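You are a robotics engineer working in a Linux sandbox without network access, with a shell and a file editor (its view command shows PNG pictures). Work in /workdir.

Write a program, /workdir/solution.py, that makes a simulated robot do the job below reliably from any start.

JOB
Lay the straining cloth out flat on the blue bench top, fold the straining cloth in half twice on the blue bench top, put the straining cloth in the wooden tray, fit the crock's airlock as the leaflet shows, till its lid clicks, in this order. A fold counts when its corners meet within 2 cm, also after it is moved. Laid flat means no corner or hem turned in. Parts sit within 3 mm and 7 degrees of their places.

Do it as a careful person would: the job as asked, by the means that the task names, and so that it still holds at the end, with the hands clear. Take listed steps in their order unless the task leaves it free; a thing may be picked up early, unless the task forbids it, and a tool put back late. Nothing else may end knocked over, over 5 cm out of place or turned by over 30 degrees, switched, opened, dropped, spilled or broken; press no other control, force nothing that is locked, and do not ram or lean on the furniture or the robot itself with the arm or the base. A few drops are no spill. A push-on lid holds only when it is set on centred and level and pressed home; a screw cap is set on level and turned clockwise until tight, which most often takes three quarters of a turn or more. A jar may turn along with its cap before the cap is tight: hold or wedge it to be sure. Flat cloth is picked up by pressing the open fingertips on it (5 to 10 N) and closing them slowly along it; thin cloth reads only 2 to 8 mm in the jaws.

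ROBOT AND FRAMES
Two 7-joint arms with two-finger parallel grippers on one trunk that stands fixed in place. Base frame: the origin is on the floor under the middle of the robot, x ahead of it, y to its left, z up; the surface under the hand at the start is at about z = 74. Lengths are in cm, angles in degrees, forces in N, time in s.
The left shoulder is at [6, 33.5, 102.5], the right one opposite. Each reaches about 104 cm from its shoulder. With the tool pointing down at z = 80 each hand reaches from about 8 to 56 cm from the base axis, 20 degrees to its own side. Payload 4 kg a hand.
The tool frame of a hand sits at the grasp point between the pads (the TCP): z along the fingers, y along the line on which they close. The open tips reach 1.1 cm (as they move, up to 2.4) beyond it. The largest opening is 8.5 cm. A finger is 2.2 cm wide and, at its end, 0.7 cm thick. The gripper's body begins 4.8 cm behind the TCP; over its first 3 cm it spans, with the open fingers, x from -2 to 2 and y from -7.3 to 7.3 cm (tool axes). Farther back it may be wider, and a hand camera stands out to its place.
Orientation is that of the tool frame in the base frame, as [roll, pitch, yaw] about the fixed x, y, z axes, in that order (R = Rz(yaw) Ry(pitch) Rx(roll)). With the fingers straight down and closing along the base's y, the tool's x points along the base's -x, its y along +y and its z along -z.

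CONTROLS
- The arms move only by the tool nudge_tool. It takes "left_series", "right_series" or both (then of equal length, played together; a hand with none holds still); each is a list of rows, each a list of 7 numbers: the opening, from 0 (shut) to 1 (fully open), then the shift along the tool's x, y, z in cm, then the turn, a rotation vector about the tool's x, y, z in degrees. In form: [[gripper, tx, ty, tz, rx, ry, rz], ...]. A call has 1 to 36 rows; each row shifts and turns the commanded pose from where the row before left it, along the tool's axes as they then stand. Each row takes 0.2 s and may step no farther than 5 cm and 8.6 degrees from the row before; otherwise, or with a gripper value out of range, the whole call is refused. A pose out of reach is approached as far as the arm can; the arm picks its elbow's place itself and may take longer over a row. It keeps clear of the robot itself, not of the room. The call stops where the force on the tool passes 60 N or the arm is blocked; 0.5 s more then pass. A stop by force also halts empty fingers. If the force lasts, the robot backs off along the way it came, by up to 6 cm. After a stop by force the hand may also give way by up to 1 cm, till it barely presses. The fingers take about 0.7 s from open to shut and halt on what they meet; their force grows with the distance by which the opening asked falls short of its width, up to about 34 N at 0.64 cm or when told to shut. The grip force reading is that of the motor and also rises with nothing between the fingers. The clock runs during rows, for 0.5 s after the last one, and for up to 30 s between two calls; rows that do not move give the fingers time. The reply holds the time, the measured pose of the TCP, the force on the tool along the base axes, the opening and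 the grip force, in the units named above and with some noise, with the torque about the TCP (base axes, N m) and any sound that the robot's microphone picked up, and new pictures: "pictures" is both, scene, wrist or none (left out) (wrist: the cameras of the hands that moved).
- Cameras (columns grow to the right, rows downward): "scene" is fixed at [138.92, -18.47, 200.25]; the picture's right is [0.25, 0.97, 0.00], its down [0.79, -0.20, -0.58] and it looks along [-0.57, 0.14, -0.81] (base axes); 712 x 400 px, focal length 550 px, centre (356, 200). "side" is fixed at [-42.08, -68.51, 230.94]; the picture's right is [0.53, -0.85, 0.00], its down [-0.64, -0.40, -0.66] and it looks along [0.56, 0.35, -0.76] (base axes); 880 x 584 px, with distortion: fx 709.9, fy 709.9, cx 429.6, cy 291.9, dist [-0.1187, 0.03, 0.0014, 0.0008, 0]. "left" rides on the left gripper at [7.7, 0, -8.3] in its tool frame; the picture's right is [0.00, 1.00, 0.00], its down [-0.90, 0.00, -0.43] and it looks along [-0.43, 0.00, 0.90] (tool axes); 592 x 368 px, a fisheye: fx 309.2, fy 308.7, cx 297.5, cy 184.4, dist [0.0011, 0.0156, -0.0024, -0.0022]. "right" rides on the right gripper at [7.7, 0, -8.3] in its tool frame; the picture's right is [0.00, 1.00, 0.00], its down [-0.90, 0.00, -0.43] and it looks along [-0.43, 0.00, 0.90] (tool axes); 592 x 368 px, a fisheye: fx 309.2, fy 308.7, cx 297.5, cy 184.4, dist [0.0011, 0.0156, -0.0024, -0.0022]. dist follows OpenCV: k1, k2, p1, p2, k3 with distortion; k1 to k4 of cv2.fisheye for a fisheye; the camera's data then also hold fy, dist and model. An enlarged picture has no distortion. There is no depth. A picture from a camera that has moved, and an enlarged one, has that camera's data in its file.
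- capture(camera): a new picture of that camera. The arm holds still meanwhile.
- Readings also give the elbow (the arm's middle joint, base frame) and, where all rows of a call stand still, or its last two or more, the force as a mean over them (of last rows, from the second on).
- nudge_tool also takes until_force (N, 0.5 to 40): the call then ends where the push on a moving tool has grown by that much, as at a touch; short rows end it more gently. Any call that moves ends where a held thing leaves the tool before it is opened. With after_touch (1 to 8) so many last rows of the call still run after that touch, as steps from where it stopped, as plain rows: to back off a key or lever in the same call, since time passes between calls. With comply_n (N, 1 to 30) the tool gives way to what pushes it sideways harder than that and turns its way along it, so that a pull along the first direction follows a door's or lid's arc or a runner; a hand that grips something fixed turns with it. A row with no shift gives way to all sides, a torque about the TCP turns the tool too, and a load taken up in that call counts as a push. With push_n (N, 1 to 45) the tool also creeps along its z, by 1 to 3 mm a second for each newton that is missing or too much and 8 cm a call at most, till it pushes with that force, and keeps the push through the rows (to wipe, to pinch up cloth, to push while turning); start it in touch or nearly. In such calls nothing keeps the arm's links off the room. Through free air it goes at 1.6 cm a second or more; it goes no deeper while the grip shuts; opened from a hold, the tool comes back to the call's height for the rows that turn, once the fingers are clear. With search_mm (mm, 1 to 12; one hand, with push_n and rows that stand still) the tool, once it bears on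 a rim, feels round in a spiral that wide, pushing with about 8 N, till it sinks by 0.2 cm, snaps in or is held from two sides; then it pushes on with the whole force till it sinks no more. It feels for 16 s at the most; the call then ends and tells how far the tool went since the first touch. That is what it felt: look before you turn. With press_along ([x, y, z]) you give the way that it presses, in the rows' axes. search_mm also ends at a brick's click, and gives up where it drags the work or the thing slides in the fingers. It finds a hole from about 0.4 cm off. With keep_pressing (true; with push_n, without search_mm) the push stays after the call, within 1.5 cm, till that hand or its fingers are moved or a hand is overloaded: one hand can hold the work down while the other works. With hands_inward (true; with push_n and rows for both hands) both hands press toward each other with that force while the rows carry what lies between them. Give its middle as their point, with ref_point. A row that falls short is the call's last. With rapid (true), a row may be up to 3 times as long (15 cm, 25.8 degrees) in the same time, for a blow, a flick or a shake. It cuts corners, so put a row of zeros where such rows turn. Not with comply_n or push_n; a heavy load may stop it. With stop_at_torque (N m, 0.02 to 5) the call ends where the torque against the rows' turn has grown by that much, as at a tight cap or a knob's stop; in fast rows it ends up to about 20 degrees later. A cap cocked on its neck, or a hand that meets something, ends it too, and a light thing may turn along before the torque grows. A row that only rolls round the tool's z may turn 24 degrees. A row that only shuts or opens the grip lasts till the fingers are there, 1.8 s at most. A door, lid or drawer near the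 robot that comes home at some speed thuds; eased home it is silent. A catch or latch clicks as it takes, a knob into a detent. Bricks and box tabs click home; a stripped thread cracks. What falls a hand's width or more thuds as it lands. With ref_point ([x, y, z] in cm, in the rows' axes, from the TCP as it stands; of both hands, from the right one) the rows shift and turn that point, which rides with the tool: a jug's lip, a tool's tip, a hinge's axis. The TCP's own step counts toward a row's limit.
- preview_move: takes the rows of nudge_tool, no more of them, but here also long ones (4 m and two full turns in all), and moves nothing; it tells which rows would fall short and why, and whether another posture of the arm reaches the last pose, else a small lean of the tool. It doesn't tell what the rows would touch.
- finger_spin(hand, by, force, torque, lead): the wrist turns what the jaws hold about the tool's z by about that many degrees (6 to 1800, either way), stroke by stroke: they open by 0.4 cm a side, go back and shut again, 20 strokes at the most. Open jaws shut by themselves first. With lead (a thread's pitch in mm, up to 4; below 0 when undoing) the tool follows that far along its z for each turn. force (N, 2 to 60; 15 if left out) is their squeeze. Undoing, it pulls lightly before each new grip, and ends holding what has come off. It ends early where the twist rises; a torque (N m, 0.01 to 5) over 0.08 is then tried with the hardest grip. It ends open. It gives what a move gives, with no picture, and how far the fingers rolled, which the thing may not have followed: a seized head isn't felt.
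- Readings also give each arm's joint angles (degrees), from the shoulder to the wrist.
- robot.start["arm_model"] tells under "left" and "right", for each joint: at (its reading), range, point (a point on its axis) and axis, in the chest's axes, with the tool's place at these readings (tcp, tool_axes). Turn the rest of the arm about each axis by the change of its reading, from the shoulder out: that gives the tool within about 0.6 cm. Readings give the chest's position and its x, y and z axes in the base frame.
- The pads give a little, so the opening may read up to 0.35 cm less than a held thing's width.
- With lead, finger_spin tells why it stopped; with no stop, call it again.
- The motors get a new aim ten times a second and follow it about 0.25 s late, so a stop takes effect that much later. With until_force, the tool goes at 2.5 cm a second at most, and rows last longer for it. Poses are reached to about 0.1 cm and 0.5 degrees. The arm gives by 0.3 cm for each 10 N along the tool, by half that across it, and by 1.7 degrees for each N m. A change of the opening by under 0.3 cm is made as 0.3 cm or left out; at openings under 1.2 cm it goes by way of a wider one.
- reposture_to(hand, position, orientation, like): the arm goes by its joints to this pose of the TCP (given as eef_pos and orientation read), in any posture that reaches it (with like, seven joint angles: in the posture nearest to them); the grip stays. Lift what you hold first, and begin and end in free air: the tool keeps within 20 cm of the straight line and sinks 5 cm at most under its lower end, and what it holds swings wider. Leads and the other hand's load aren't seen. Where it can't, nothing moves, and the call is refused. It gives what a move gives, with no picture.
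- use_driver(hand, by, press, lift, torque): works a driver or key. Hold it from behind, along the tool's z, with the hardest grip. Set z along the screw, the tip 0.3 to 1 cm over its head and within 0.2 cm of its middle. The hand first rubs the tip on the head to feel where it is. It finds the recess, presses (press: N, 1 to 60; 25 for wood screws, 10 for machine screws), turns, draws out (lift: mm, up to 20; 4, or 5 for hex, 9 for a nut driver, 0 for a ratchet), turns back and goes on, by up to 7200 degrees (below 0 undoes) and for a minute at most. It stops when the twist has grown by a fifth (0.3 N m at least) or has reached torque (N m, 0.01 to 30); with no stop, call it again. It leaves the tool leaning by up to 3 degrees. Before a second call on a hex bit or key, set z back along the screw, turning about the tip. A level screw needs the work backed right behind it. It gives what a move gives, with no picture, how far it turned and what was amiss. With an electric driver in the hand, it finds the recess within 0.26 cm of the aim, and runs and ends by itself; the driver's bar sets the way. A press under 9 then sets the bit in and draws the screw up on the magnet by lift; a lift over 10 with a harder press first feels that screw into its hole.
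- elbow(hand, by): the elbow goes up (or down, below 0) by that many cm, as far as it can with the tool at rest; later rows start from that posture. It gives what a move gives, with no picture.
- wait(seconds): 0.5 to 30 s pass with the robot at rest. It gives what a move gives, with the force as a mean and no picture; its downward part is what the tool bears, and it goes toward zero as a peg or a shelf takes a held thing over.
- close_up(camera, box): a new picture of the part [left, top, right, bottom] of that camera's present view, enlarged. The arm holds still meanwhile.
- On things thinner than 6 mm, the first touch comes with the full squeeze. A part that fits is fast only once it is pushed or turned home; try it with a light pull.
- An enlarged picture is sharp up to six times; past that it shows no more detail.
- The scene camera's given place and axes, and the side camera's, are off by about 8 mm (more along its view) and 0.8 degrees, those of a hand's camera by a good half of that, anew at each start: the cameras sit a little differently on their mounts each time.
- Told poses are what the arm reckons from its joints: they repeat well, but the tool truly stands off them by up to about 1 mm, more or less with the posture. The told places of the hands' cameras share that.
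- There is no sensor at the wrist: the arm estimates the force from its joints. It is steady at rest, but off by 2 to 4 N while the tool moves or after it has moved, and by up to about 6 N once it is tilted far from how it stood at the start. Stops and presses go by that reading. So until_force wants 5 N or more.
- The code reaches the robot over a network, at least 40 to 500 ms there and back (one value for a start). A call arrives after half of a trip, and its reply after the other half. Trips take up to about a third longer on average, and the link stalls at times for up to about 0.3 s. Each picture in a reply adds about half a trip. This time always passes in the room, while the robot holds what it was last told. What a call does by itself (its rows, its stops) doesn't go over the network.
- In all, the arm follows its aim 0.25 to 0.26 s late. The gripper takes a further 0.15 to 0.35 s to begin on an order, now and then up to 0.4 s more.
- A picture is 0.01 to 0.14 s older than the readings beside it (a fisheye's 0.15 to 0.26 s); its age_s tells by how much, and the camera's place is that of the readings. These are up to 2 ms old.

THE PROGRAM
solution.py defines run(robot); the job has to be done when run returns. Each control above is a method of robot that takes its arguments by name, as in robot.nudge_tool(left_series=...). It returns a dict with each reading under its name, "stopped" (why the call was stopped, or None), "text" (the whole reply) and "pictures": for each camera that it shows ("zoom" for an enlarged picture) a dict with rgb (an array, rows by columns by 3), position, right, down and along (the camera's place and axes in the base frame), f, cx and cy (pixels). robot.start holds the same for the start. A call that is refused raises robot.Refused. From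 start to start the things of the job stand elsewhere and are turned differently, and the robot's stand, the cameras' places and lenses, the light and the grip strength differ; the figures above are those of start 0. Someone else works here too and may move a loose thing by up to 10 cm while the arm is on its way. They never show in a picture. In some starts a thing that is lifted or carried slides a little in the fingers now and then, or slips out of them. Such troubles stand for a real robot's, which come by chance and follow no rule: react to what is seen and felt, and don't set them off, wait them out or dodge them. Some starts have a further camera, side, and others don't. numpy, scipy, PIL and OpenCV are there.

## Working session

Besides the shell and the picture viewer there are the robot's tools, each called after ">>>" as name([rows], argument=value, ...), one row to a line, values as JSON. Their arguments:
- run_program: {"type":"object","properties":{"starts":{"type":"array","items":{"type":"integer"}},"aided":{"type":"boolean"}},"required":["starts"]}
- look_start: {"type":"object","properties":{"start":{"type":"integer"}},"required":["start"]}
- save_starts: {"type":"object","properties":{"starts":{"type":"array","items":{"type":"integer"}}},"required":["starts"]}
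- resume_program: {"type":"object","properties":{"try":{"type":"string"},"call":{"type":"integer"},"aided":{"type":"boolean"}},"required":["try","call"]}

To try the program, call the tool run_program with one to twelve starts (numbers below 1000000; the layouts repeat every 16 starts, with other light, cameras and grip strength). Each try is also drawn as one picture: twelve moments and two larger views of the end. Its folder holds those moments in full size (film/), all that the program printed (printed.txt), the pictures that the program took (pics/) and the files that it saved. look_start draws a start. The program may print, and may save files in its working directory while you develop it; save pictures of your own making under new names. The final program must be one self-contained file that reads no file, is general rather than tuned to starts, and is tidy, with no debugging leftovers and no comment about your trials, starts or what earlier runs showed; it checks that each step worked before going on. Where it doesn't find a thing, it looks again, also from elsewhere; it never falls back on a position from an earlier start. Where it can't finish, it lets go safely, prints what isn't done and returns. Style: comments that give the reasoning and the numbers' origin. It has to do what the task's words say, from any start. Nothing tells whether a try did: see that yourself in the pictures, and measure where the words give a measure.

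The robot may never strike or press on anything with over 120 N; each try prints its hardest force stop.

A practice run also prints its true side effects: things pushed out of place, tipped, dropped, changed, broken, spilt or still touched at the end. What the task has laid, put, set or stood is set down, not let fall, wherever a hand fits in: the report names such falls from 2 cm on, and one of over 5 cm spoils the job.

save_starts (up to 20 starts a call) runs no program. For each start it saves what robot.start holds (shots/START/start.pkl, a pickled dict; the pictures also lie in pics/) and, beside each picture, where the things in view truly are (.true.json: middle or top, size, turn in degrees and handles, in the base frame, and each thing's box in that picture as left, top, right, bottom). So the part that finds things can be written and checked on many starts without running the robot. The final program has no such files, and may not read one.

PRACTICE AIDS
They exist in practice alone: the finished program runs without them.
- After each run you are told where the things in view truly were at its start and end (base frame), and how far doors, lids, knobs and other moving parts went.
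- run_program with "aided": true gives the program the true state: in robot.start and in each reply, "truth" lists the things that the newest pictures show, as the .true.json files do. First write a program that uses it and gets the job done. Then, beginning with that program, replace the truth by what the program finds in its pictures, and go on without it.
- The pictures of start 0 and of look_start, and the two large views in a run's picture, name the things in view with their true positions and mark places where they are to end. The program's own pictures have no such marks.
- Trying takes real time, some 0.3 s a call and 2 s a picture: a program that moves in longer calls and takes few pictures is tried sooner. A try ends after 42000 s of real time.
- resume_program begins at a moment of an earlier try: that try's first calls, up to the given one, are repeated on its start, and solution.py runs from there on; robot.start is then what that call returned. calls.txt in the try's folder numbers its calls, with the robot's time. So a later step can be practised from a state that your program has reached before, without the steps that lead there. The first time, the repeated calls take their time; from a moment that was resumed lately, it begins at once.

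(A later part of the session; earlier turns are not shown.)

```bash
cd /workdir; cat src/c_see.py src/d_find.py src/e_circle.py
```

```text
# ------------------------------------------------------------------------------------------------- cameras

class Picture:
    """A picture taken from a hand's pose, the camera moved by its mount's error (shift and turn, tool frame)."""

    def __init__(self, data, pose, error=np.zeros(6)):
        self.data, self.rgb, self.pose = data, data['rgb'], pose
        self.position = np.asarray(data['position']) + pose.R @ error[:3]
        axes = np.c_[data['right'], data['down'], data['along']]
        self.axes = Rot.from_rotvec(pose.R @ error[3:], degrees=True).as_matrix() @ axes

    def project(self, points):
        x, y, z = np.moveaxis((np.asarray(points) - self.position) @ self.axes, -1, 0)
        data = self.data
        if data.get('model') == 'fisheye':
            radius = np.hypot(x, y) + 1e-9
            angle = np.arctan2(radius, z)
            scale = angle * (1 + sum(k * angle ** (2 * n + 2) for n, k in enumerate(data['dist']))) / radius
        else:
            scale = 1 / np.maximum(z, 1e-3)
        return np.stack([data['cx'] + data['f'] * x * scale, data['cy'] + data.get('fy', data['f']) * y * scale], -1)

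    def on_level(self, points, z):
        """Where points seem to lie if they are taken to be at the height z."""
        rays = np.asarray(points) - self.position
        return self.position[:2] + rays[..., :2] * (z - self.position[2]) / rays[..., 2:]


def sample(image, rows, columns):
    return ndi.map_coordinates(image, [rows, columns], order=1, mode='nearest')


def mount_error(data, pose):
    """The error of a hand camera's told place, from where the pads of the open fingers show in its picture.

    Work is done close to the fingers, and there this leaves less than 1 mm.
    """
    # Outline of a pad in the tool frame: outer front edge, tip, inner edge of the tip, inner back edge. The
    # tip's front corner is rounded, so the outline runs a quarter of a cm inside the pad's full width.
    corners = np.array([(0.84, 5.11, 0.35), (0.84, 5.11, 1.05), (0.84, 4.26, 1.05), (-1.1, 4.26, 1.05),
                        (-1.1, 4.26, -2.5)])
    points, ahead = [], []
    for s in (1, -1):
        for a, b, count in zip(corners * (1, s, 1), corners[1:] * (1, s, 1), (4, 6, 12, 16)):
            points += [a + (b - a) * k for k in np.linspace(0.2, 0.8, count)]
            ahead += [unit(b - a) * 0.05 * s] * count
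    R, told = pose.R, Picture(data, pose)
    points = pose.p + np.array(points) @ R.T
    along = told.project(points + np.array(ahead) @ R.T) - told.project(points)
    outward = np.c_[-along[:, 1], along[:, 0]] / np.linalg.norm(along, axis=1)[:, None]
    light = cv2.GaussianBlur(data['rgb'].max(2).astype(np.float32) + 15, (0, 0), 0.8)

    def brightening(image, pixels, width):
        outer, inner = pixels + outward * width, pixels - outward * width
        return sample(image, outer[..., 1], outer[..., 0]) - sample(image, inner[..., 1], inner[..., 0])

    # A coarse search over shifts of three times the stated error, then a fit to the edges themselves.
    best, error = -1, None
    for depth in np.arange(-1.6, 1.61, 0.2):
        shifts = np.c_[grid(1.3, 0.07), np.full(len(grid(1.3, 0.07)), depth)] @ told.axes.T
        scores = np.clip(brightening(np.log(light), told.project(points - shifts[:, None]), 2.5), -0.3, 0.4).mean(1)
        if scores.max() > best:
            best, error = scores.max(), np.r_[R.T @ shifts[scores.argmax()], 0, 0, 0]
    for reach in (4, 3):
        pixels = Picture(data, pose, error).project(points)
        steps = np.arange(-reach, reach + 0.01, 0.1)
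        rise = brightening(light, pixels + steps[:, None, None] * outward, 0.7)
        edges, clear = pixels + steps[rise.argmax(0), None] * outward, rise.max(0) > 8

        def misfit(e):
            off = ((Picture(data, pose, e).project(points) - edges) * outward).sum(1)
            return np.r_[off * clear, e / 0.33]         # the mounts are good to about 0.33 cm and degrees an axis

        error = least_squares(misfit, error, loss='soft_l1').x
    return error


def disk(radius):
    return cv2.getStructuringElement(cv2.MORPH_ELLIPSE, (2 * round(radius) + 1,) * 2)


def largest(mask):
    labels, count = ndi.label(mask)
    return labels == np.bincount(labels[mask]).argmax() if count else mask


class Plan:
    """A picture seen from straight above, as if everything in it lay at the height z."""

    def __init__(self, picture, centre, half, z=TOP, density=10):
        self.picture, self.z, self.density = picture, z, density
        self.origin = np.asarray(centre[:2], float) - half
        rows, columns = (np.ones(2) * half * 2 * density).astype(int)
        self.points = self.place(np.stack(np.mgrid[:rows, :columns], -1))
        points = np.dstack([self.points, np.full((rows, columns), z)])
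        pixels = picture.project(points).astype(np.float32)
        self.rgb = cv2.remap(picture.rgb, pixels[..., 0], pixels[..., 1], cv2.INTER_LINEAR,
                             borderMode=cv2.BORDER_REPLICATE)
        self.seen = ((pixels > 1) & (pixels < np.array(picture.rgb.shape[1::-1]) - 2)).all(2)
        rays = (points - picture.position) / distance(points, picture.position)[..., None]
        for ball, radius in list(zip(*hand_balls(picture.pose)))[:10]:      # the hand's own fingers
            self.seen &= rays @ unit(ball - picture.position) < math.cos(radius / distance(ball, picture.position))
        # Colours are log ratios, which shade doesn't change, and the bench's blue takes out the camera's cast:
        # against white it has 0.28 more blue and 0.18 more green than red.
        light = np.log(cv2.GaussianBlur(self.rgb.astype(np.float32), (0, 0), 0.8) + 3)
        ratios = light[..., :1] - light[..., [2, 1]]
        blue = (ratios[..., 0] < -0.12) & self.seen
        cast = np.median(ratios[blue], 0) + (0.28, 0.18) if blue.mean() > 0.05 else (0, 0)
        self.warm, self.red = np.moveaxis(ratios - cast, -1, 0)
        self.hue, self.strength = np.degrees(np.arctan2(self.red, self.warm)), np.hypot(self.red, self.warm)
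        self.light = light.max(2) - (np.median(light.max(2)[blue]) if blue.any() else light.mean())

    def place(self, cells):
        return self.origin + np.asarray(cells) / self.density

    def at(self, layer, points):
        cells = (np.asarray(points) - self.origin) * self.density
        return sample(layer.astype(np.float32), cells[..., 0], cells[..., 1])

    def coloured(self, hues, least):
        return (self.hue > hues[0]) & (self.hue < hues[1]) & (self.strength > least) & self.seen

    def bench(self):
        return (self.warm < -0.08) & (self.red > -0.42) & (self.light > -0.8) & self.seen

    def morph(self, mask, operation, radius):
        return cv2.morphologyEx(mask.astype(np.uint8), operation, disk(radius * self.density)) > 0

    def rim(self, mask):
        contours = cv2.findContours(mask.astype(np.uint8), cv2.RETR_EXTERNAL, cv2.CHAIN_APPROX_NONE)[0]
        return self.place(max(contours, key=len)[:, 0, ::-1])

    def hidden_by(self, posts):
        """What upright cylinders (x, y, radius, top) cover in this view."""
        mask = np.zeros(self.seen.shape, np.uint8)
        for x, y, radius, top in posts:
            rings = [np.r_[(x, y) + radius * heading(a), z] for a in range(0, 360, 30) for z in (TOP, top)]
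            cells = (self.picture.on_level(rings, self.z) - self.origin) * self.density
            cv2.fillConvexPoly(mask, cv2.convexHull(cells[:, ::-1].round().astype(np.int32)), 1)
        return mask > 0


class Eyes:
    """The two hand cameras."""

    def __init__(self, arms):
        self.arms = arms
        self.error = {hand: np.zeros(6) for hand in HANDS}
        # Whole pictures with the fingers wide open.
        self.plain = {hand: [Picture(arms.robot.start['pictures'][hand], arms.pose(hand))] for hand in HANDS}

    def viewpoint(self, hand, position, azimuth=0.0, lean=CAMERA_TILT):
        """The waypoint that puts the camera at position, or as near to it as the arm reaches."""
        R = downward(azimuth, lean)
        return drawn_in(hand, Way(np.asarray(position, float) - R @ CAMERA, R, OPEN))

    def aim(self, ways):
        """Go up, over to the waypoints, and let the arms come to rest: a picture is up to 0.26 s old."""
        self.arms.go({hand: [self.arms.raised(hand, 100), way, Way()] for hand, way in ways.items()})

    def whole(self, hand):
        data = self.arms.robot.capture(camera=hand)['pictures'][hand]
        picture = Picture(data, self.arms.pose(hand), self.error[hand])
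        if picture.pose.gap > OPEN - 0.1:
            self.plain[hand].append(picture)
        return picture

    def calibrate(self, hand):
        """Returns the pictures taken so far, corrected. In their mean the background fades and the fingers stay."""
        last, mean = self.plain[hand][-1], np.mean([each.rgb for each in self.plain[hand]], 0)
        self.error[hand] = mount_error(dict(last.data, rgb=mean), last.pose)
        self.plain[hand] = [Picture(each.data, each.pose, self.error[hand]) for each in self.plain[hand]]
        return self.plain[hand][1:]

    def enlarged(self, hand, centre, half):
        """An enlarged picture of the level square around centre."""
        pose, earlier = self.arms.pose(hand), self.plain[hand][0]
        square = np.asarray(centre) + np.c_[grid(half, half), np.zeros(9)]
        pixels = earlier.project(earlier.pose.p + (square - pose.p) @ pose.R @ earlier.pose.R.T)
        size = np.array(earlier.rgb.shape[1::-1])
        low = np.clip(pixels.min(0), 0, size - 40)
        box = np.r_[low, np.clip(pixels.max(0), low + 40, size)].astype(int)
        reply = self.arms.robot.close_up(camera=hand, box=box.tolist())
        return Picture(reply['pictures']['zoom'], pose, self.error[hand])

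# ------------------------------------------------------------------------------------------ finding things

# Sizes as measured in the pictures. The bench stands square to the robot, with walls behind and on the left and
# the leaflet on its last third.
BENCH_LENGTH, BENCH_DEPTH, LEAFLET = 125.6, 69.6, 43.0
TRAY_SIDE, TRAY_WALL, TRAY_FLOOR, TRAY_TOP = 26.5, 0.8, 74.4, 77.5
NECK_TOP = 89.2

Bench = namedtuple('Bench', 'edge right left')          # x of the near edge, y of the two ends
Tray = namedtuple('Tray', 'centre angle size')          # size along the angle and across it

# Radius and height of what shows from above, its hues and their least strength. The cup is white.
Look = namedtuple('Look', 'radius height hues strength')
LOOKS = {'crock': Look(5.5, 8.8, (16, 34), 0.35), 'ring': Look(2.75, 1.0, (-140, -50), 0.13),
         'lid': Look(2.05, 2.2, (33, 60), 0.4), 'block': Look(3.4, 3.0, (8, 28), 0.3),
         'bung': Look(1.75, 2.8, (24, 42), 0.6), 'cup': Look(1.7, 4.5, None, 0.45),
         'float': Look(0.9, 3.4, (-25, 16), 0.2)}


def border(plan, axis, sign):
    """About where the blue top begins, coming along an axis from below (sign 1) or above (-1), if that shows."""
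    blue = largest(plan.morph(plan.bench(), cv2.MORPH_OPEN, 0.6))
    blue, seen, places = (np.moveaxis(layer, axis, 0)[::sign] for layer in (blue, plan.seen, plan.points[..., axis]))
    first, lines = blue.argmax(0), np.arange(blue.shape[1])
    usable = (first > 3) & seen[np.maximum(first - 3, 0), lines]
    if usable.sum() < 10 * plan.density:
        return None
    return sign * np.percentile(sign * places[first, lines][usable], 15)    # things and glare only hide the border


def find_bench(pictures):
    plans = [Plan(picture, picture.position, np.array([32, 55]), density=4) for picture in pictures]
    edges, ends = ([place for place in (border(plan, *way) for plan in plans) if place is not None]
                   for way in ((0, 1), (1, -1)))
    if not edges or not ends:
        return None
    return Bench(np.median(edges), max(ends) - BENCH_LENGTH, max(ends))


def edge_near(picture, x, lines, reach):
    """x of the bench's edge: the sharpest change of colour near x along the given lines of y. None if unclear."""
    plan = Plan(picture, (x, np.mean(lines)), np.array([reach + 0.3, np.ptp(lines) / 2 + 0.1]), density=20)
    change = np.linalg.norm(ndi.gaussian_filter(plan.rgb.astype(np.float32), (2, 4, 0), order=(1, 0, 0)), axis=2)
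    columns = ((np.asarray(lines) - plan.origin[1]) * plan.density).astype(int)
    columns = columns[plan.seen[:, columns].all(0)]
    places = plan.points[change[:, columns].argmax(0), 0, 0]
    agreeing = abs(places[:, None] - places) < 0.15
    if len(places) < 8 or agreeing.sum(1).max() < 0.4 * len(places):
        return None
    return places[agreeing[agreeing.sum(1).argmax()]].mean()


def find_tray(picture, bench):
    """The tray, if the picture shows all four of its sides."""
    plan = Plan(picture, picture.position, 40, TRAY_TOP, 6)
    x, y = np.moveaxis(picture.on_level(np.dstack([plan.points, np.full(plan.seen.shape, TRAY_TOP)]), TOP), -1, 0)
    on_bench = (x > bench.edge + 0.7) & (x < bench.edge + BENCH_DEPTH - 0.7) & (y > bench.right + 0.7)
    wood = plan.coloured((5, 31), 0.3) & on_bench
    wood = largest(plan.morph(plan.morph(wood, cv2.MORPH_CLOSE, 0.2), cv2.MORPH_OPEN, 0.4))
    if wood.sum() < 150 * plan.density ** 2:
        return None
    rim = plan.rim(wood)
    best = None
    for angle in np.arange(-45, 45, 0.5):
        # Each side is the line that most of the outline lies on, so cloth that touches the tray doesn't count.
        votes, sides = 0, []
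        for places in spun(rim, -angle).T:
            bins = np.arange(places.min() - 1, places.max() + 1, 0.1)
            counts = ndi.gaussian_filter1d(np.histogram(places, bins)[0].astype(float), 2)
            spans = bins[None, :-1] - bins[:-1, None]
            pairs = np.sqrt(counts[:, None] * counts[None]) * (abs(spans - TRAY_SIDE - 0.7) < 2.2)
            votes += pairs.max()
            sides.append(bins[list(np.unravel_index(pairs.argmax(), pairs.shape))] + 0.05)
        if best is None or votes > best[0]:
            best = (votes, angle, np.array(sides))
    _, angle, sides = best
    # Of a wall that faces the camera, the outline shows the foot, which seems nearer to it than the rim.
    nadir, height = spun(picture.position[:2], -angle)[:, None], picture.position[2]
    facing = (sides - nadir) * (1, -1) > 0
    sides = np.where(facing, nadir + (sides - nadir) * (height - TOP) / (height - TRAY_TOP), sides)
    size = sides[:, 1] - sides[:, 0]
    return Tray(spun(sides.mean(1), angle), angle, size) if abs(size - TRAY_SIDE).max() < 1.5 else None


def tray_posts(tray):
    offsets = [offset for offset in grid(1, 0.2) if abs(offset).max() > 0.9]
    return [(*(tray.centre + spun(offset * (tray.size / 2 - 0.8), tray.angle)), 1.2, TRAY_TOP) for offset in offsets]


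def posts_of(things):
    """Upright cylinders (x, y, radius, top) round the things; the cup may be standing or lying."""
    shapes = {'crock': [(5.75, 85), (3.5, 87), (2.0, NECK_TOP)], 'cup': [(2.0, 81), (4.0, 77.4)],
              'block': [(4.4, 77)], 'float': [(0.9, 78)]}
    return [(*xy, radius, top) for name, xy in things.items()
            for radius, top in shapes.get(name, [(LOOKS[name].radius, TOP + LOOKS[name].height)])]


def coloured_like(plan, name):
    look = LOOKS[name]
    if look.hues is None:                               # warmer or lighter than the top round it, glare or not
        warmer, lighter = (layer - ndi.median_filter(layer[::4, ::4], 3 * plan.density).repeat(4, 0).repeat(4, 1)
                           [:len(layer), :layer.shape[1]] for layer in (plan.warm, plan.light))
        return ((warmer > 0.12) | (lighter > 0.2)) & (plan.strength < look.strength)
    return plan.coloured(look.hues, look.strength)


def find_things(pictures, bench, known=(), skip=()):
    """Where the crock and the small things stand, as far as they show. known: posts of what isn't sought.

    Each is sought as a patch of its colour and size with blue top round it, at its own height so that the views
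    agree; what has been found hides what lies behind it.
    """
    centre, half, density = (bench.edge + LEAFLET / 2 + 2, bench.left - 35), np.array([LEAFLET / 2 + 6, 37]), 5
    things, posts = {}, list(known)
    for name, look in LOOKS.items():
        if name in skip:
            continue
        plans = [Plan(picture, centre, half, TOP + look.height, density) for picture in pictures]
        shown = [plan.seen & ~plan.hidden_by(posts) for plan in plans]

        def share(masks, inner, outer):
            radii = np.hypot(*np.mgrid[-40:41, -40:41]) / density
            kernel = ((radii >= inner) & (radii <= outer)).astype(np.float32)
            part, whole = (cv2.filter2D(np.sum(layers, 0, dtype=np.float32), -1, kernel / kernel.sum())
                           for layers in ([mask & each for mask, each in zip(masks, shown)], shown))
            return part / (whole + 0.15)

        own, blue = [coloured_like(plan, name) for plan in plans], [plan.bench() for plan in plans]
        hole = {'ring': 2.0, 'bung': 0.6}.get(name, 0)
        around = (look.radius + 1.2, look.radius + 2.4)
        score = share(own, hole, look.radius - 0.1) * (1 - share(own, *around)) * (0.3 + 0.7 * share(blue, *around))
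        if hole:
            score *= 1 - share(own, 0, hole - 0.3) / 2
        x, y = np.moveaxis(plans[0].points, -1, 0)
        score *= (x > bench.edge) & (x < bench.edge + LEAFLET - 1) & (y < bench.left)
        if score.max() > 0.2:
            things[name] = plans[0].points[largest(score > 0.9 * score.max())].mean(0)
            posts.append((*things[name], look.radius + 0.8, posts_of({name: things[name]})[0][3]))
        print(name, round(float(score.max()), 2), end=' ')  #DEV
    return things


Circle = namedtuple('Circle', 'centre axis support')


def find_round(picture, guess, edges, reach, rise=0.0, tilt=0.0, axis=UP, squeezed=np.zeros(3)):
    """The top of a round thing within reach of guess, rise of its height and tilt degrees of the axis.

    edges are its circles, as radius and depth under the top; of a lower one, only the arc that faces the camera
    shows. Their size in the picture gives their distance, so the height need not be known. Of rubber that is
    squeezed out of round, only what lies within 0.8 cm of its middle in that direction is used.
    """
    light = cv2.GaussianBlur(np.log(picture.rgb.astype(np.float32) + 20), (0, 0), picture.data['f'] / 900)
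    ray = np.asarray(guess) - picture.position
    sides = np.array([unit(np.cross(axis, LEFT)), unit(np.cross(axis, np.cross(axis, LEFT)))])
    spokes, radii, depths = (np.array(column) for column in zip(*[
        (spoke, radius, depth) for radius, depth in edges for spoke in (heading(a) @ sides for a in range(0, 360, 6))
        if (depth < 0.5 or -ray @ spoke > radius + 0.5) and abs(spoke @ squeezed) * radius < 0.8]))

    def support(states, width):
        """A state is a shift in x and y, a rise along the line of sight and two slopes."""
        centres = guess + np.c_[states[:, :2], np.zeros(len(states))] + states[:, 2:3] * ray / ray[2]
        slopes = states[:, 3:] @ sides
        middles = centres[:, None] - depths[:, None] * (axis + slopes)[:, None]
        sloped = spokes - (slopes @ spokes.T)[..., None] * axis
        inner, outer = (cv2.remap(light, picture.project(middles + sloped * (radii[:, None] + offset)).astype('f'),
                                  None, cv2.INTER_LINEAR, borderMode=cv2.BORDER_REPLICATE)
                        for offset in (-width, width))
        step = np.linalg.norm(outer - inner, axis=2)
        return centres, (step / (step + 0.15)).mean(1)

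    shifts, levels, slope = grid(reach, 0.07), int(rise / 0.3), math.radians(tilt)
    states = np.array([(*shift, 0.3 * level, 0, 0) for level in range(-levels, levels + 1) for shift in shifts])
    state = states[np.concatenate([support(some, 0.06)[1] for some in np.array_split(states, 20)]).argmax()]
    if tilt:
        states = state + np.pad(grid(slope, 0.015), ((0, 0), (3, 0)))
        state = states[support(states, 0.06)[1].argmax()]
    limits = np.array([reach + 0.1, reach + 0.1, rise, slope, slope])
    steps = np.array(np.meshgrid(*[[0, -1, 1] if limit else [0] for limit in limits])).reshape(5, -1).T
    for size in 0.8 ** np.arange(14):
        states = np.clip(state + steps * size * (0.04, 0.04, 0.15, 0.02, 0.02), -limits, limits)
        centres, scores = support(states, 0.035)
        state = states[scores.argmax()]
    return Circle(centres[scores.argmax()], unit(axis + state[3:] @ sides), scores.max())
```

```bash
cd /workdir; cat src/f_cloth_see.py src/g_site.py
```

```text
# ------------------------------------------------------------------------------------------ seeing the cloth

WIDTH, LENGTH = 34.4, 38.5              # along the hems and between them
STRIPE = 3.9                            # from a hem to the middle of its pair of stripes
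WHOLE = [(LENGTH, WIDTH), (WIDTH, LENGTH)]

# Corners go near left, near right, far right, far left. size is (depth, width), as it should be; a gap is how
# far the cloth falls short of a corner, and spill how far it sticks out of the rectangle.
Outline = namedtuple('Outline', 'corners angle size gaps spill')


def sides_of(outline):
    """Lengths of the near, right, far and left side, less what they should be."""
    return distance(outline.corners, np.roll(outline.corners, -1, 0)) - np.tile(outline.size[::-1], 2)


def cloth_mask(plan, allowed):
    """The largest patch of cream with red stripes, out to the sharpest edge round it."""
    allowed = allowed & plan.seen
    stripes = plan.coloured((30, 70), 0.3) & allowed
    pale = (plan.warm > 0.05) & (plan.strength < 0.42) & (abs(plan.red) < 0.16) & (plan.light > -0.7) & allowed
    core = largest(plan.morph(ndi.binary_fill_holes(plan.morph(pale | stripes, cv2.MORPH_CLOSE, 0.3)),
                              cv2.MORPH_OPEN, 1.0))
    if (core & pale).sum() < 50 * plan.density ** 2:
        return None
    # Glare turns the blue top grey, so only what is nearly as warm as the cloth, or clearly blue, is sure.
    cream, zone = np.median(plan.warm[core & pale]), plan.morph(core, cv2.MORPH_DILATE, 1.6)
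    markers = np.zeros(core.shape, np.int32)
    wood = plan.morph(plan.coloured((5, 28), 0.45), cv2.MORPH_OPEN, 0.5)
    markers[(plan.warm < cream - 0.28) | wood | ~allowed | ~zone] = 1
    markers[plan.morph((pale & (plan.warm > cream - 0.08) | stripes) & zone, cv2.MORPH_ERODE, 0.1)] = 2
    grown = cv2.watershed(np.ascontiguousarray(plan.rgb), markers) == 2
    return ndi.binary_fill_holes(largest(plan.morph(grown, cv2.MORPH_OPEN, 0.2)))


class Cloth:
    """The cloth as one picture shows it, as far as it lies on the bench."""

    def __init__(self, plan, mask, edge):
        self.plan, self.mask = plan, mask
        self.open = mask.sum() / plan.density ** 2 / (WIDTH * LENGTH)
        self.centre = plan.points[mask].mean(0)
        rim = plan.rim(mask)
        self.rim = rim[rim[:, 0] > edge + 0.6]          # where it hangs over the edge, its own doesn't show
        red = plan.coloured((30, 70), 0.3) & plan.morph(mask, cv2.MORPH_ERODE, 0.2)
        self.stripes = plan.points[::2, ::2][red[::2, ::2]]

    def outline(self, sizes):
        """The rectangle of one of the sizes that most of the rim and the stripes agree with."""
        line, best = np.arange(-60, 60, 0.1), None

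        def tally(places, blur):
            return ndi.gaussian_filter1d(np.histogram(places, np.r_[line, 60])[0].astype(float), blur * 10)

        for angle in np.arange(-45, 45, 0.5):
            rim, stripes = (spun(points - self.centre, -angle) for points in (self.rim, self.stripes))
            rims, reds = [tally(each, 0.4) for each in rim.T], [tally(each, 0.9) for each in stripes.T]
            for size in sizes:
                score, middle = 0, []
                for span, edges, red in zip(size, rims, reds):
                    def at(values, offset):
                        return np.interp(line + offset, line, values)

                    below = np.cumsum(edges)
                    outside = at(below, -span / 2 - 1) + below[-1] - at(below, span / 2 + 1)
                    votes = at(edges, -span / 2) + at(edges, span / 2) - 0.08 * outside
                    if span == LENGTH:
                        votes += at(red, STRIPE - span / 2) + at(red, span / 2 - STRIPE)
                    score += votes.max()
                    middle.append(line[votes.argmax()] + 0.05)
                if best is None or score > best[0]:
                    best = (score, angle, np.array(size), np.array(middle))
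        _, angle, size, middle = best
        rim = spun(self.rim - self.centre, -angle) - middle
        corners = np.array([self.corner(size / 2 - rim * signs, size) * -signs + size / 2 * signs
                            for signs in np.array([(-1, 1), (-1, -1), (1, -1), (1, 1)])])
        gaps = distance(rim[:, None], corners).min(0)
        return Outline(self.centre + spun(corners + middle, angle), angle, size, gaps, (abs(rim) - size / 2).max())

    @staticmethod
    def corner(rim, size):
        """Where the two sides meet, with the rim given from the rectangle's corner inward. Cloth shears a little."""
        corner = np.zeros(2)
        for axis in (0, 1):
            along, off = rim[:, 1 - axis], rim[:, axis]
            near = (along > 2.5) & (along < min(14, size[1 - axis] - 2.5)) & (abs(off) < 2)
            if near.sum() > 70:
                line = np.polyfit(along[near], off[near], 1)
                if abs(line[0]) < 0.15 and np.std(off[near] - np.polyval(line, along[near])) < 0.2:
                    corner[axis] = line[1]
        return corner

    def hem_ends(self):
        """Both ends of the longest run of stripes that shows, left one first, with the way it runs there."""
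        if len(self.stripes) < 20:
            return None
        tree = linkage(self.stripes, 'single')
        runs = fcluster(tree, max(4.5, tree[-1, 2] - 0.01), 'distance')     # two hems at most; folds hide a few cm
        found = []
        for run in set(runs):
            points = self.stripes[runs == run]
            apart = distance(points[:, None], points[None])
            ends = [(points[apart[end] < 2.5].mean(0), unit(points[end] - points[apart[end] < 6].mean(0)))
                    for end in np.unravel_index(apart.argmax(), apart.shape)]
            found.append((apart.max(), sorted(ends, key=lambda end: -end[0][1])))
        length, ends = max(found, key=lambda each: each[0])
        return ends if length > 10 else None


# ------------------------------------------------------------------------------------------------ the bench

class Site:
    """The bench and what stands on it, as last seen."""

    def __init__(self, robot):
        self.arms = Arms(robot)
        self.eyes = Eyes(self.arms)
        self.bench = self.tray = self.heap = self.cloth_y = None
        self.things = {}

    def survey(self):
        """Find everything with both cameras, from further places if the first two don't show it all."""
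        eyes = self.eyes
        for count, (x, y, turn) in enumerate([(52, 21, 90), (52, 21, 0), (62, 36, 0), (48, 36, 0), (62, 16, 0)]):
            eyes.aim({hand: eyes.viewpoint(hand, (x, y * SIDE[hand], 122), -turn * SIDE[hand]) for hand in HANDS})
            for hand in HANDS:
                eyes.whole(hand)
            if count == 0:
                continue
            left, right = (eyes.calibrate(hand) for hand in HANDS)
            self.bench = bench = find_bench(left)
            if bench:
                self.tray = next(filter(None, (find_tray(picture, bench) for picture in right[::-1])), None)
                self.things = {}
                self.heap = self.cloth_in(right[-1], (bench.left + bench.right) / 2) or self.heap
            if bench and self.tray and self.heap:
                self.cloth_y = self.heap.centre[1]
                self.things = find_things(left, bench, [(*xy, 1.5, TOP + 4) for xy in self.heap.rim[::20]])
                if len(self.things) == len(LOOKS):
                    break
        if 'crock' not in self.things:
            raise Trouble('bench, tray, cloth and crock are not all to be seen')
        self.measure_edge()

    def measure_edge(self):
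        """The fingers will work 3 mm from the bench's edge, so it is measured from close by."""
        for y in self.cloth_y + np.array([-16, -28, -4]):
            edge = self.bench.edge
            self.eyes.aim({'right': self.eyes.viewpoint('right', (edge + 8, y, TOP + 25), lean=10)})
            picture = self.eyes.enlarged('right', (edge, y, TOP), 10)
            edge = edge_near(picture, edge, y + np.arange(-8, 8.1, 0.5), 2.5)
            if edge is not None:
                self.bench = self.bench._replace(edge=edge)
                return
        raise Trouble("the bench's edge is not to be seen")

    def posts(self):
        return posts_of(self.things) + tray_posts(self.tray)

    def cloth_in(self, picture, y, z=TOP + 0.1):
        """The cloth on the bench around y, if the picture shows it."""
        edge, right, left = self.bench
        plan = Plan(picture, (edge + 21, y), 27, z)
        posts = posts_of(self.things)
        if self.tray:
            posts += tray_posts(self.tray) + [(*self.tray.centre, TRAY_SIDE / 2, TRAY_TOP)]
        xs, ys = np.moveaxis(plan.points, -1, 0)
        leaflet = (xs > edge + LEAFLET - 1) & (ys > (left + right) / 2 + 6)
        mask = cloth_mask(plan, (xs > edge + 0.3) & (ys > right + 0.3) & ~leaflet & ~plan.hidden_by(posts))
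        return None if mask is None else Cloth(plan, mask, edge)

    def see_cloth(self):
        """The cloth from above, with the camera turned and set off so that its fingers are out of the way."""
        edge, right, left = self.bench
        places = [self.cloth_y, right + 63, right + 35]
        while places:
            y = places.pop(0)
            self.eyes.aim({'left': Arms.REST['left'],
                           'right': self.eyes.viewpoint('right', (edge + 19, y - 12, TOP + 52), 90)})
            picture = self.eyes.enlarged('right', (edge + 21, y, TOP), 27)
            cloth = self.cloth_in(picture, y)
            if cloth is None:
                continue
            if abs(cloth.rim[:, 1] - y).max() > 26 and abs(cloth.centre[1] - y) > 3 and places:
                places[0] = cloth.centre[1]             # it runs out of the picture
                continue
            # From this height the camera's tilt is worth 3 mm; the bench's edge in the same picture takes it out.
            covered = cloth.rim[cloth.rim[:, 0] < edge + 2, 1]
            free = [line for line in y + np.arange(-26, 26, 0.5) if not (abs(covered - line) < 1.5).any()]
            seen = edge_near(picture, edge, free, 1.2) if len(free) > 8 else None
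            if seen is not None:
                picture.position[0] += edge - seen
            self.cloth_y = cloth.centre[1]
            return self.cloth_in(picture, y, TOP + (0.1 if cloth.open > 0.45 else 0.6)) or cloth
        raise Trouble('the cloth is not to be seen on the bench')

    def see_things(self, skip, gap=OPEN):
        """Find the crock and the small things anew, from two sides."""
        edge, _, left = self.bench
        pictures = []
        for x, y in ((18, -44), (24, -22)):
            self.eyes.aim({'left': self.eyes.viewpoint('left', (edge + x, left + y, 122))._replace(gap=gap)})
            pictures.append(self.eyes.whole('left'))
        things = find_things(pictures, self.bench, skip=skip)
        if 'crock' not in things:
            raise Trouble('the crock is not to be seen')
        self.things = things

    def see_tray(self):
        """Find the tray anew, first where it should be. Returns the picture."""
        edge, right, _ = self.bench
        for x, y in (self.tray.centre, (edge + 42, right + 25), (edge + 28, right + 45)):
            self.eyes.aim({'left': Arms.REST['left'], 'right': self.eyes.viewpoint('right', (x - 9, y, 122))})
            picture = self.eyes.whole('right')
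            tray = find_tray(picture, self.bench)
            if tray:
                self.tray = tray
                return picture
        raise Trouble('the tray is not to be seen')

    def move_tray(self, centre, angle, avoid=None):
        """Slide the tray by its left wall, taking hold away from the points to avoid. Returns a picture of it."""
        arms = self.arms
        for _ in range(4):
            picture = self.see_tray()
            tray = self.tray
            if distance(tray.centre, centre) < 2.5 and abs(tray.angle - angle) < 8:
                return picture

            def wall(along, centre=tray.centre, angle=tray.angle):
                return centre + spun((along, (tray.size[1] - TRAY_WALL) / 2), angle)

            along = -6 if avoid is None else max((-6, -9, -3, 0),
                                                 key=lambda along: min(3.5, distance(avoid, wall(along)).min()))
            # Leaning forward, the hand reaches the back of the bench.
            start, R = wall(along), downward(tray.angle, 32)
            arms.go({'right': [above(start, height, R, 3.4) for height in (20, 5)]})
            if not arms.play({'right': [above(start, 1.6, R, 3.4)]}, 0.5, until_force=10):
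                arms.play({'right': [Way(gap=0), Way()]})
            if abs(arms.gap('right') - TRAY_WALL) < 0.5:
                ways = [above(wall(along, tray.centre + (centre - tray.centre) * k, turn), 1.75, downward(turn, 32))
                        for k, turn in zip(np.linspace(0, 1, 5), np.linspace(tray.angle, angle, 5))]
                if not arms.play({'right': ways + [above(wall(along, centre, angle), 1.6, ways[-1].R)]}, 2.2):
                    self.tray = tray._replace(centre=np.array(centre), angle=angle)
            arms.play({'right': [Way(gap=3.0), Way(), arms.shifted('right', 6 * UP)]}, 3)
        raise Trouble('the tray could not be moved')
```

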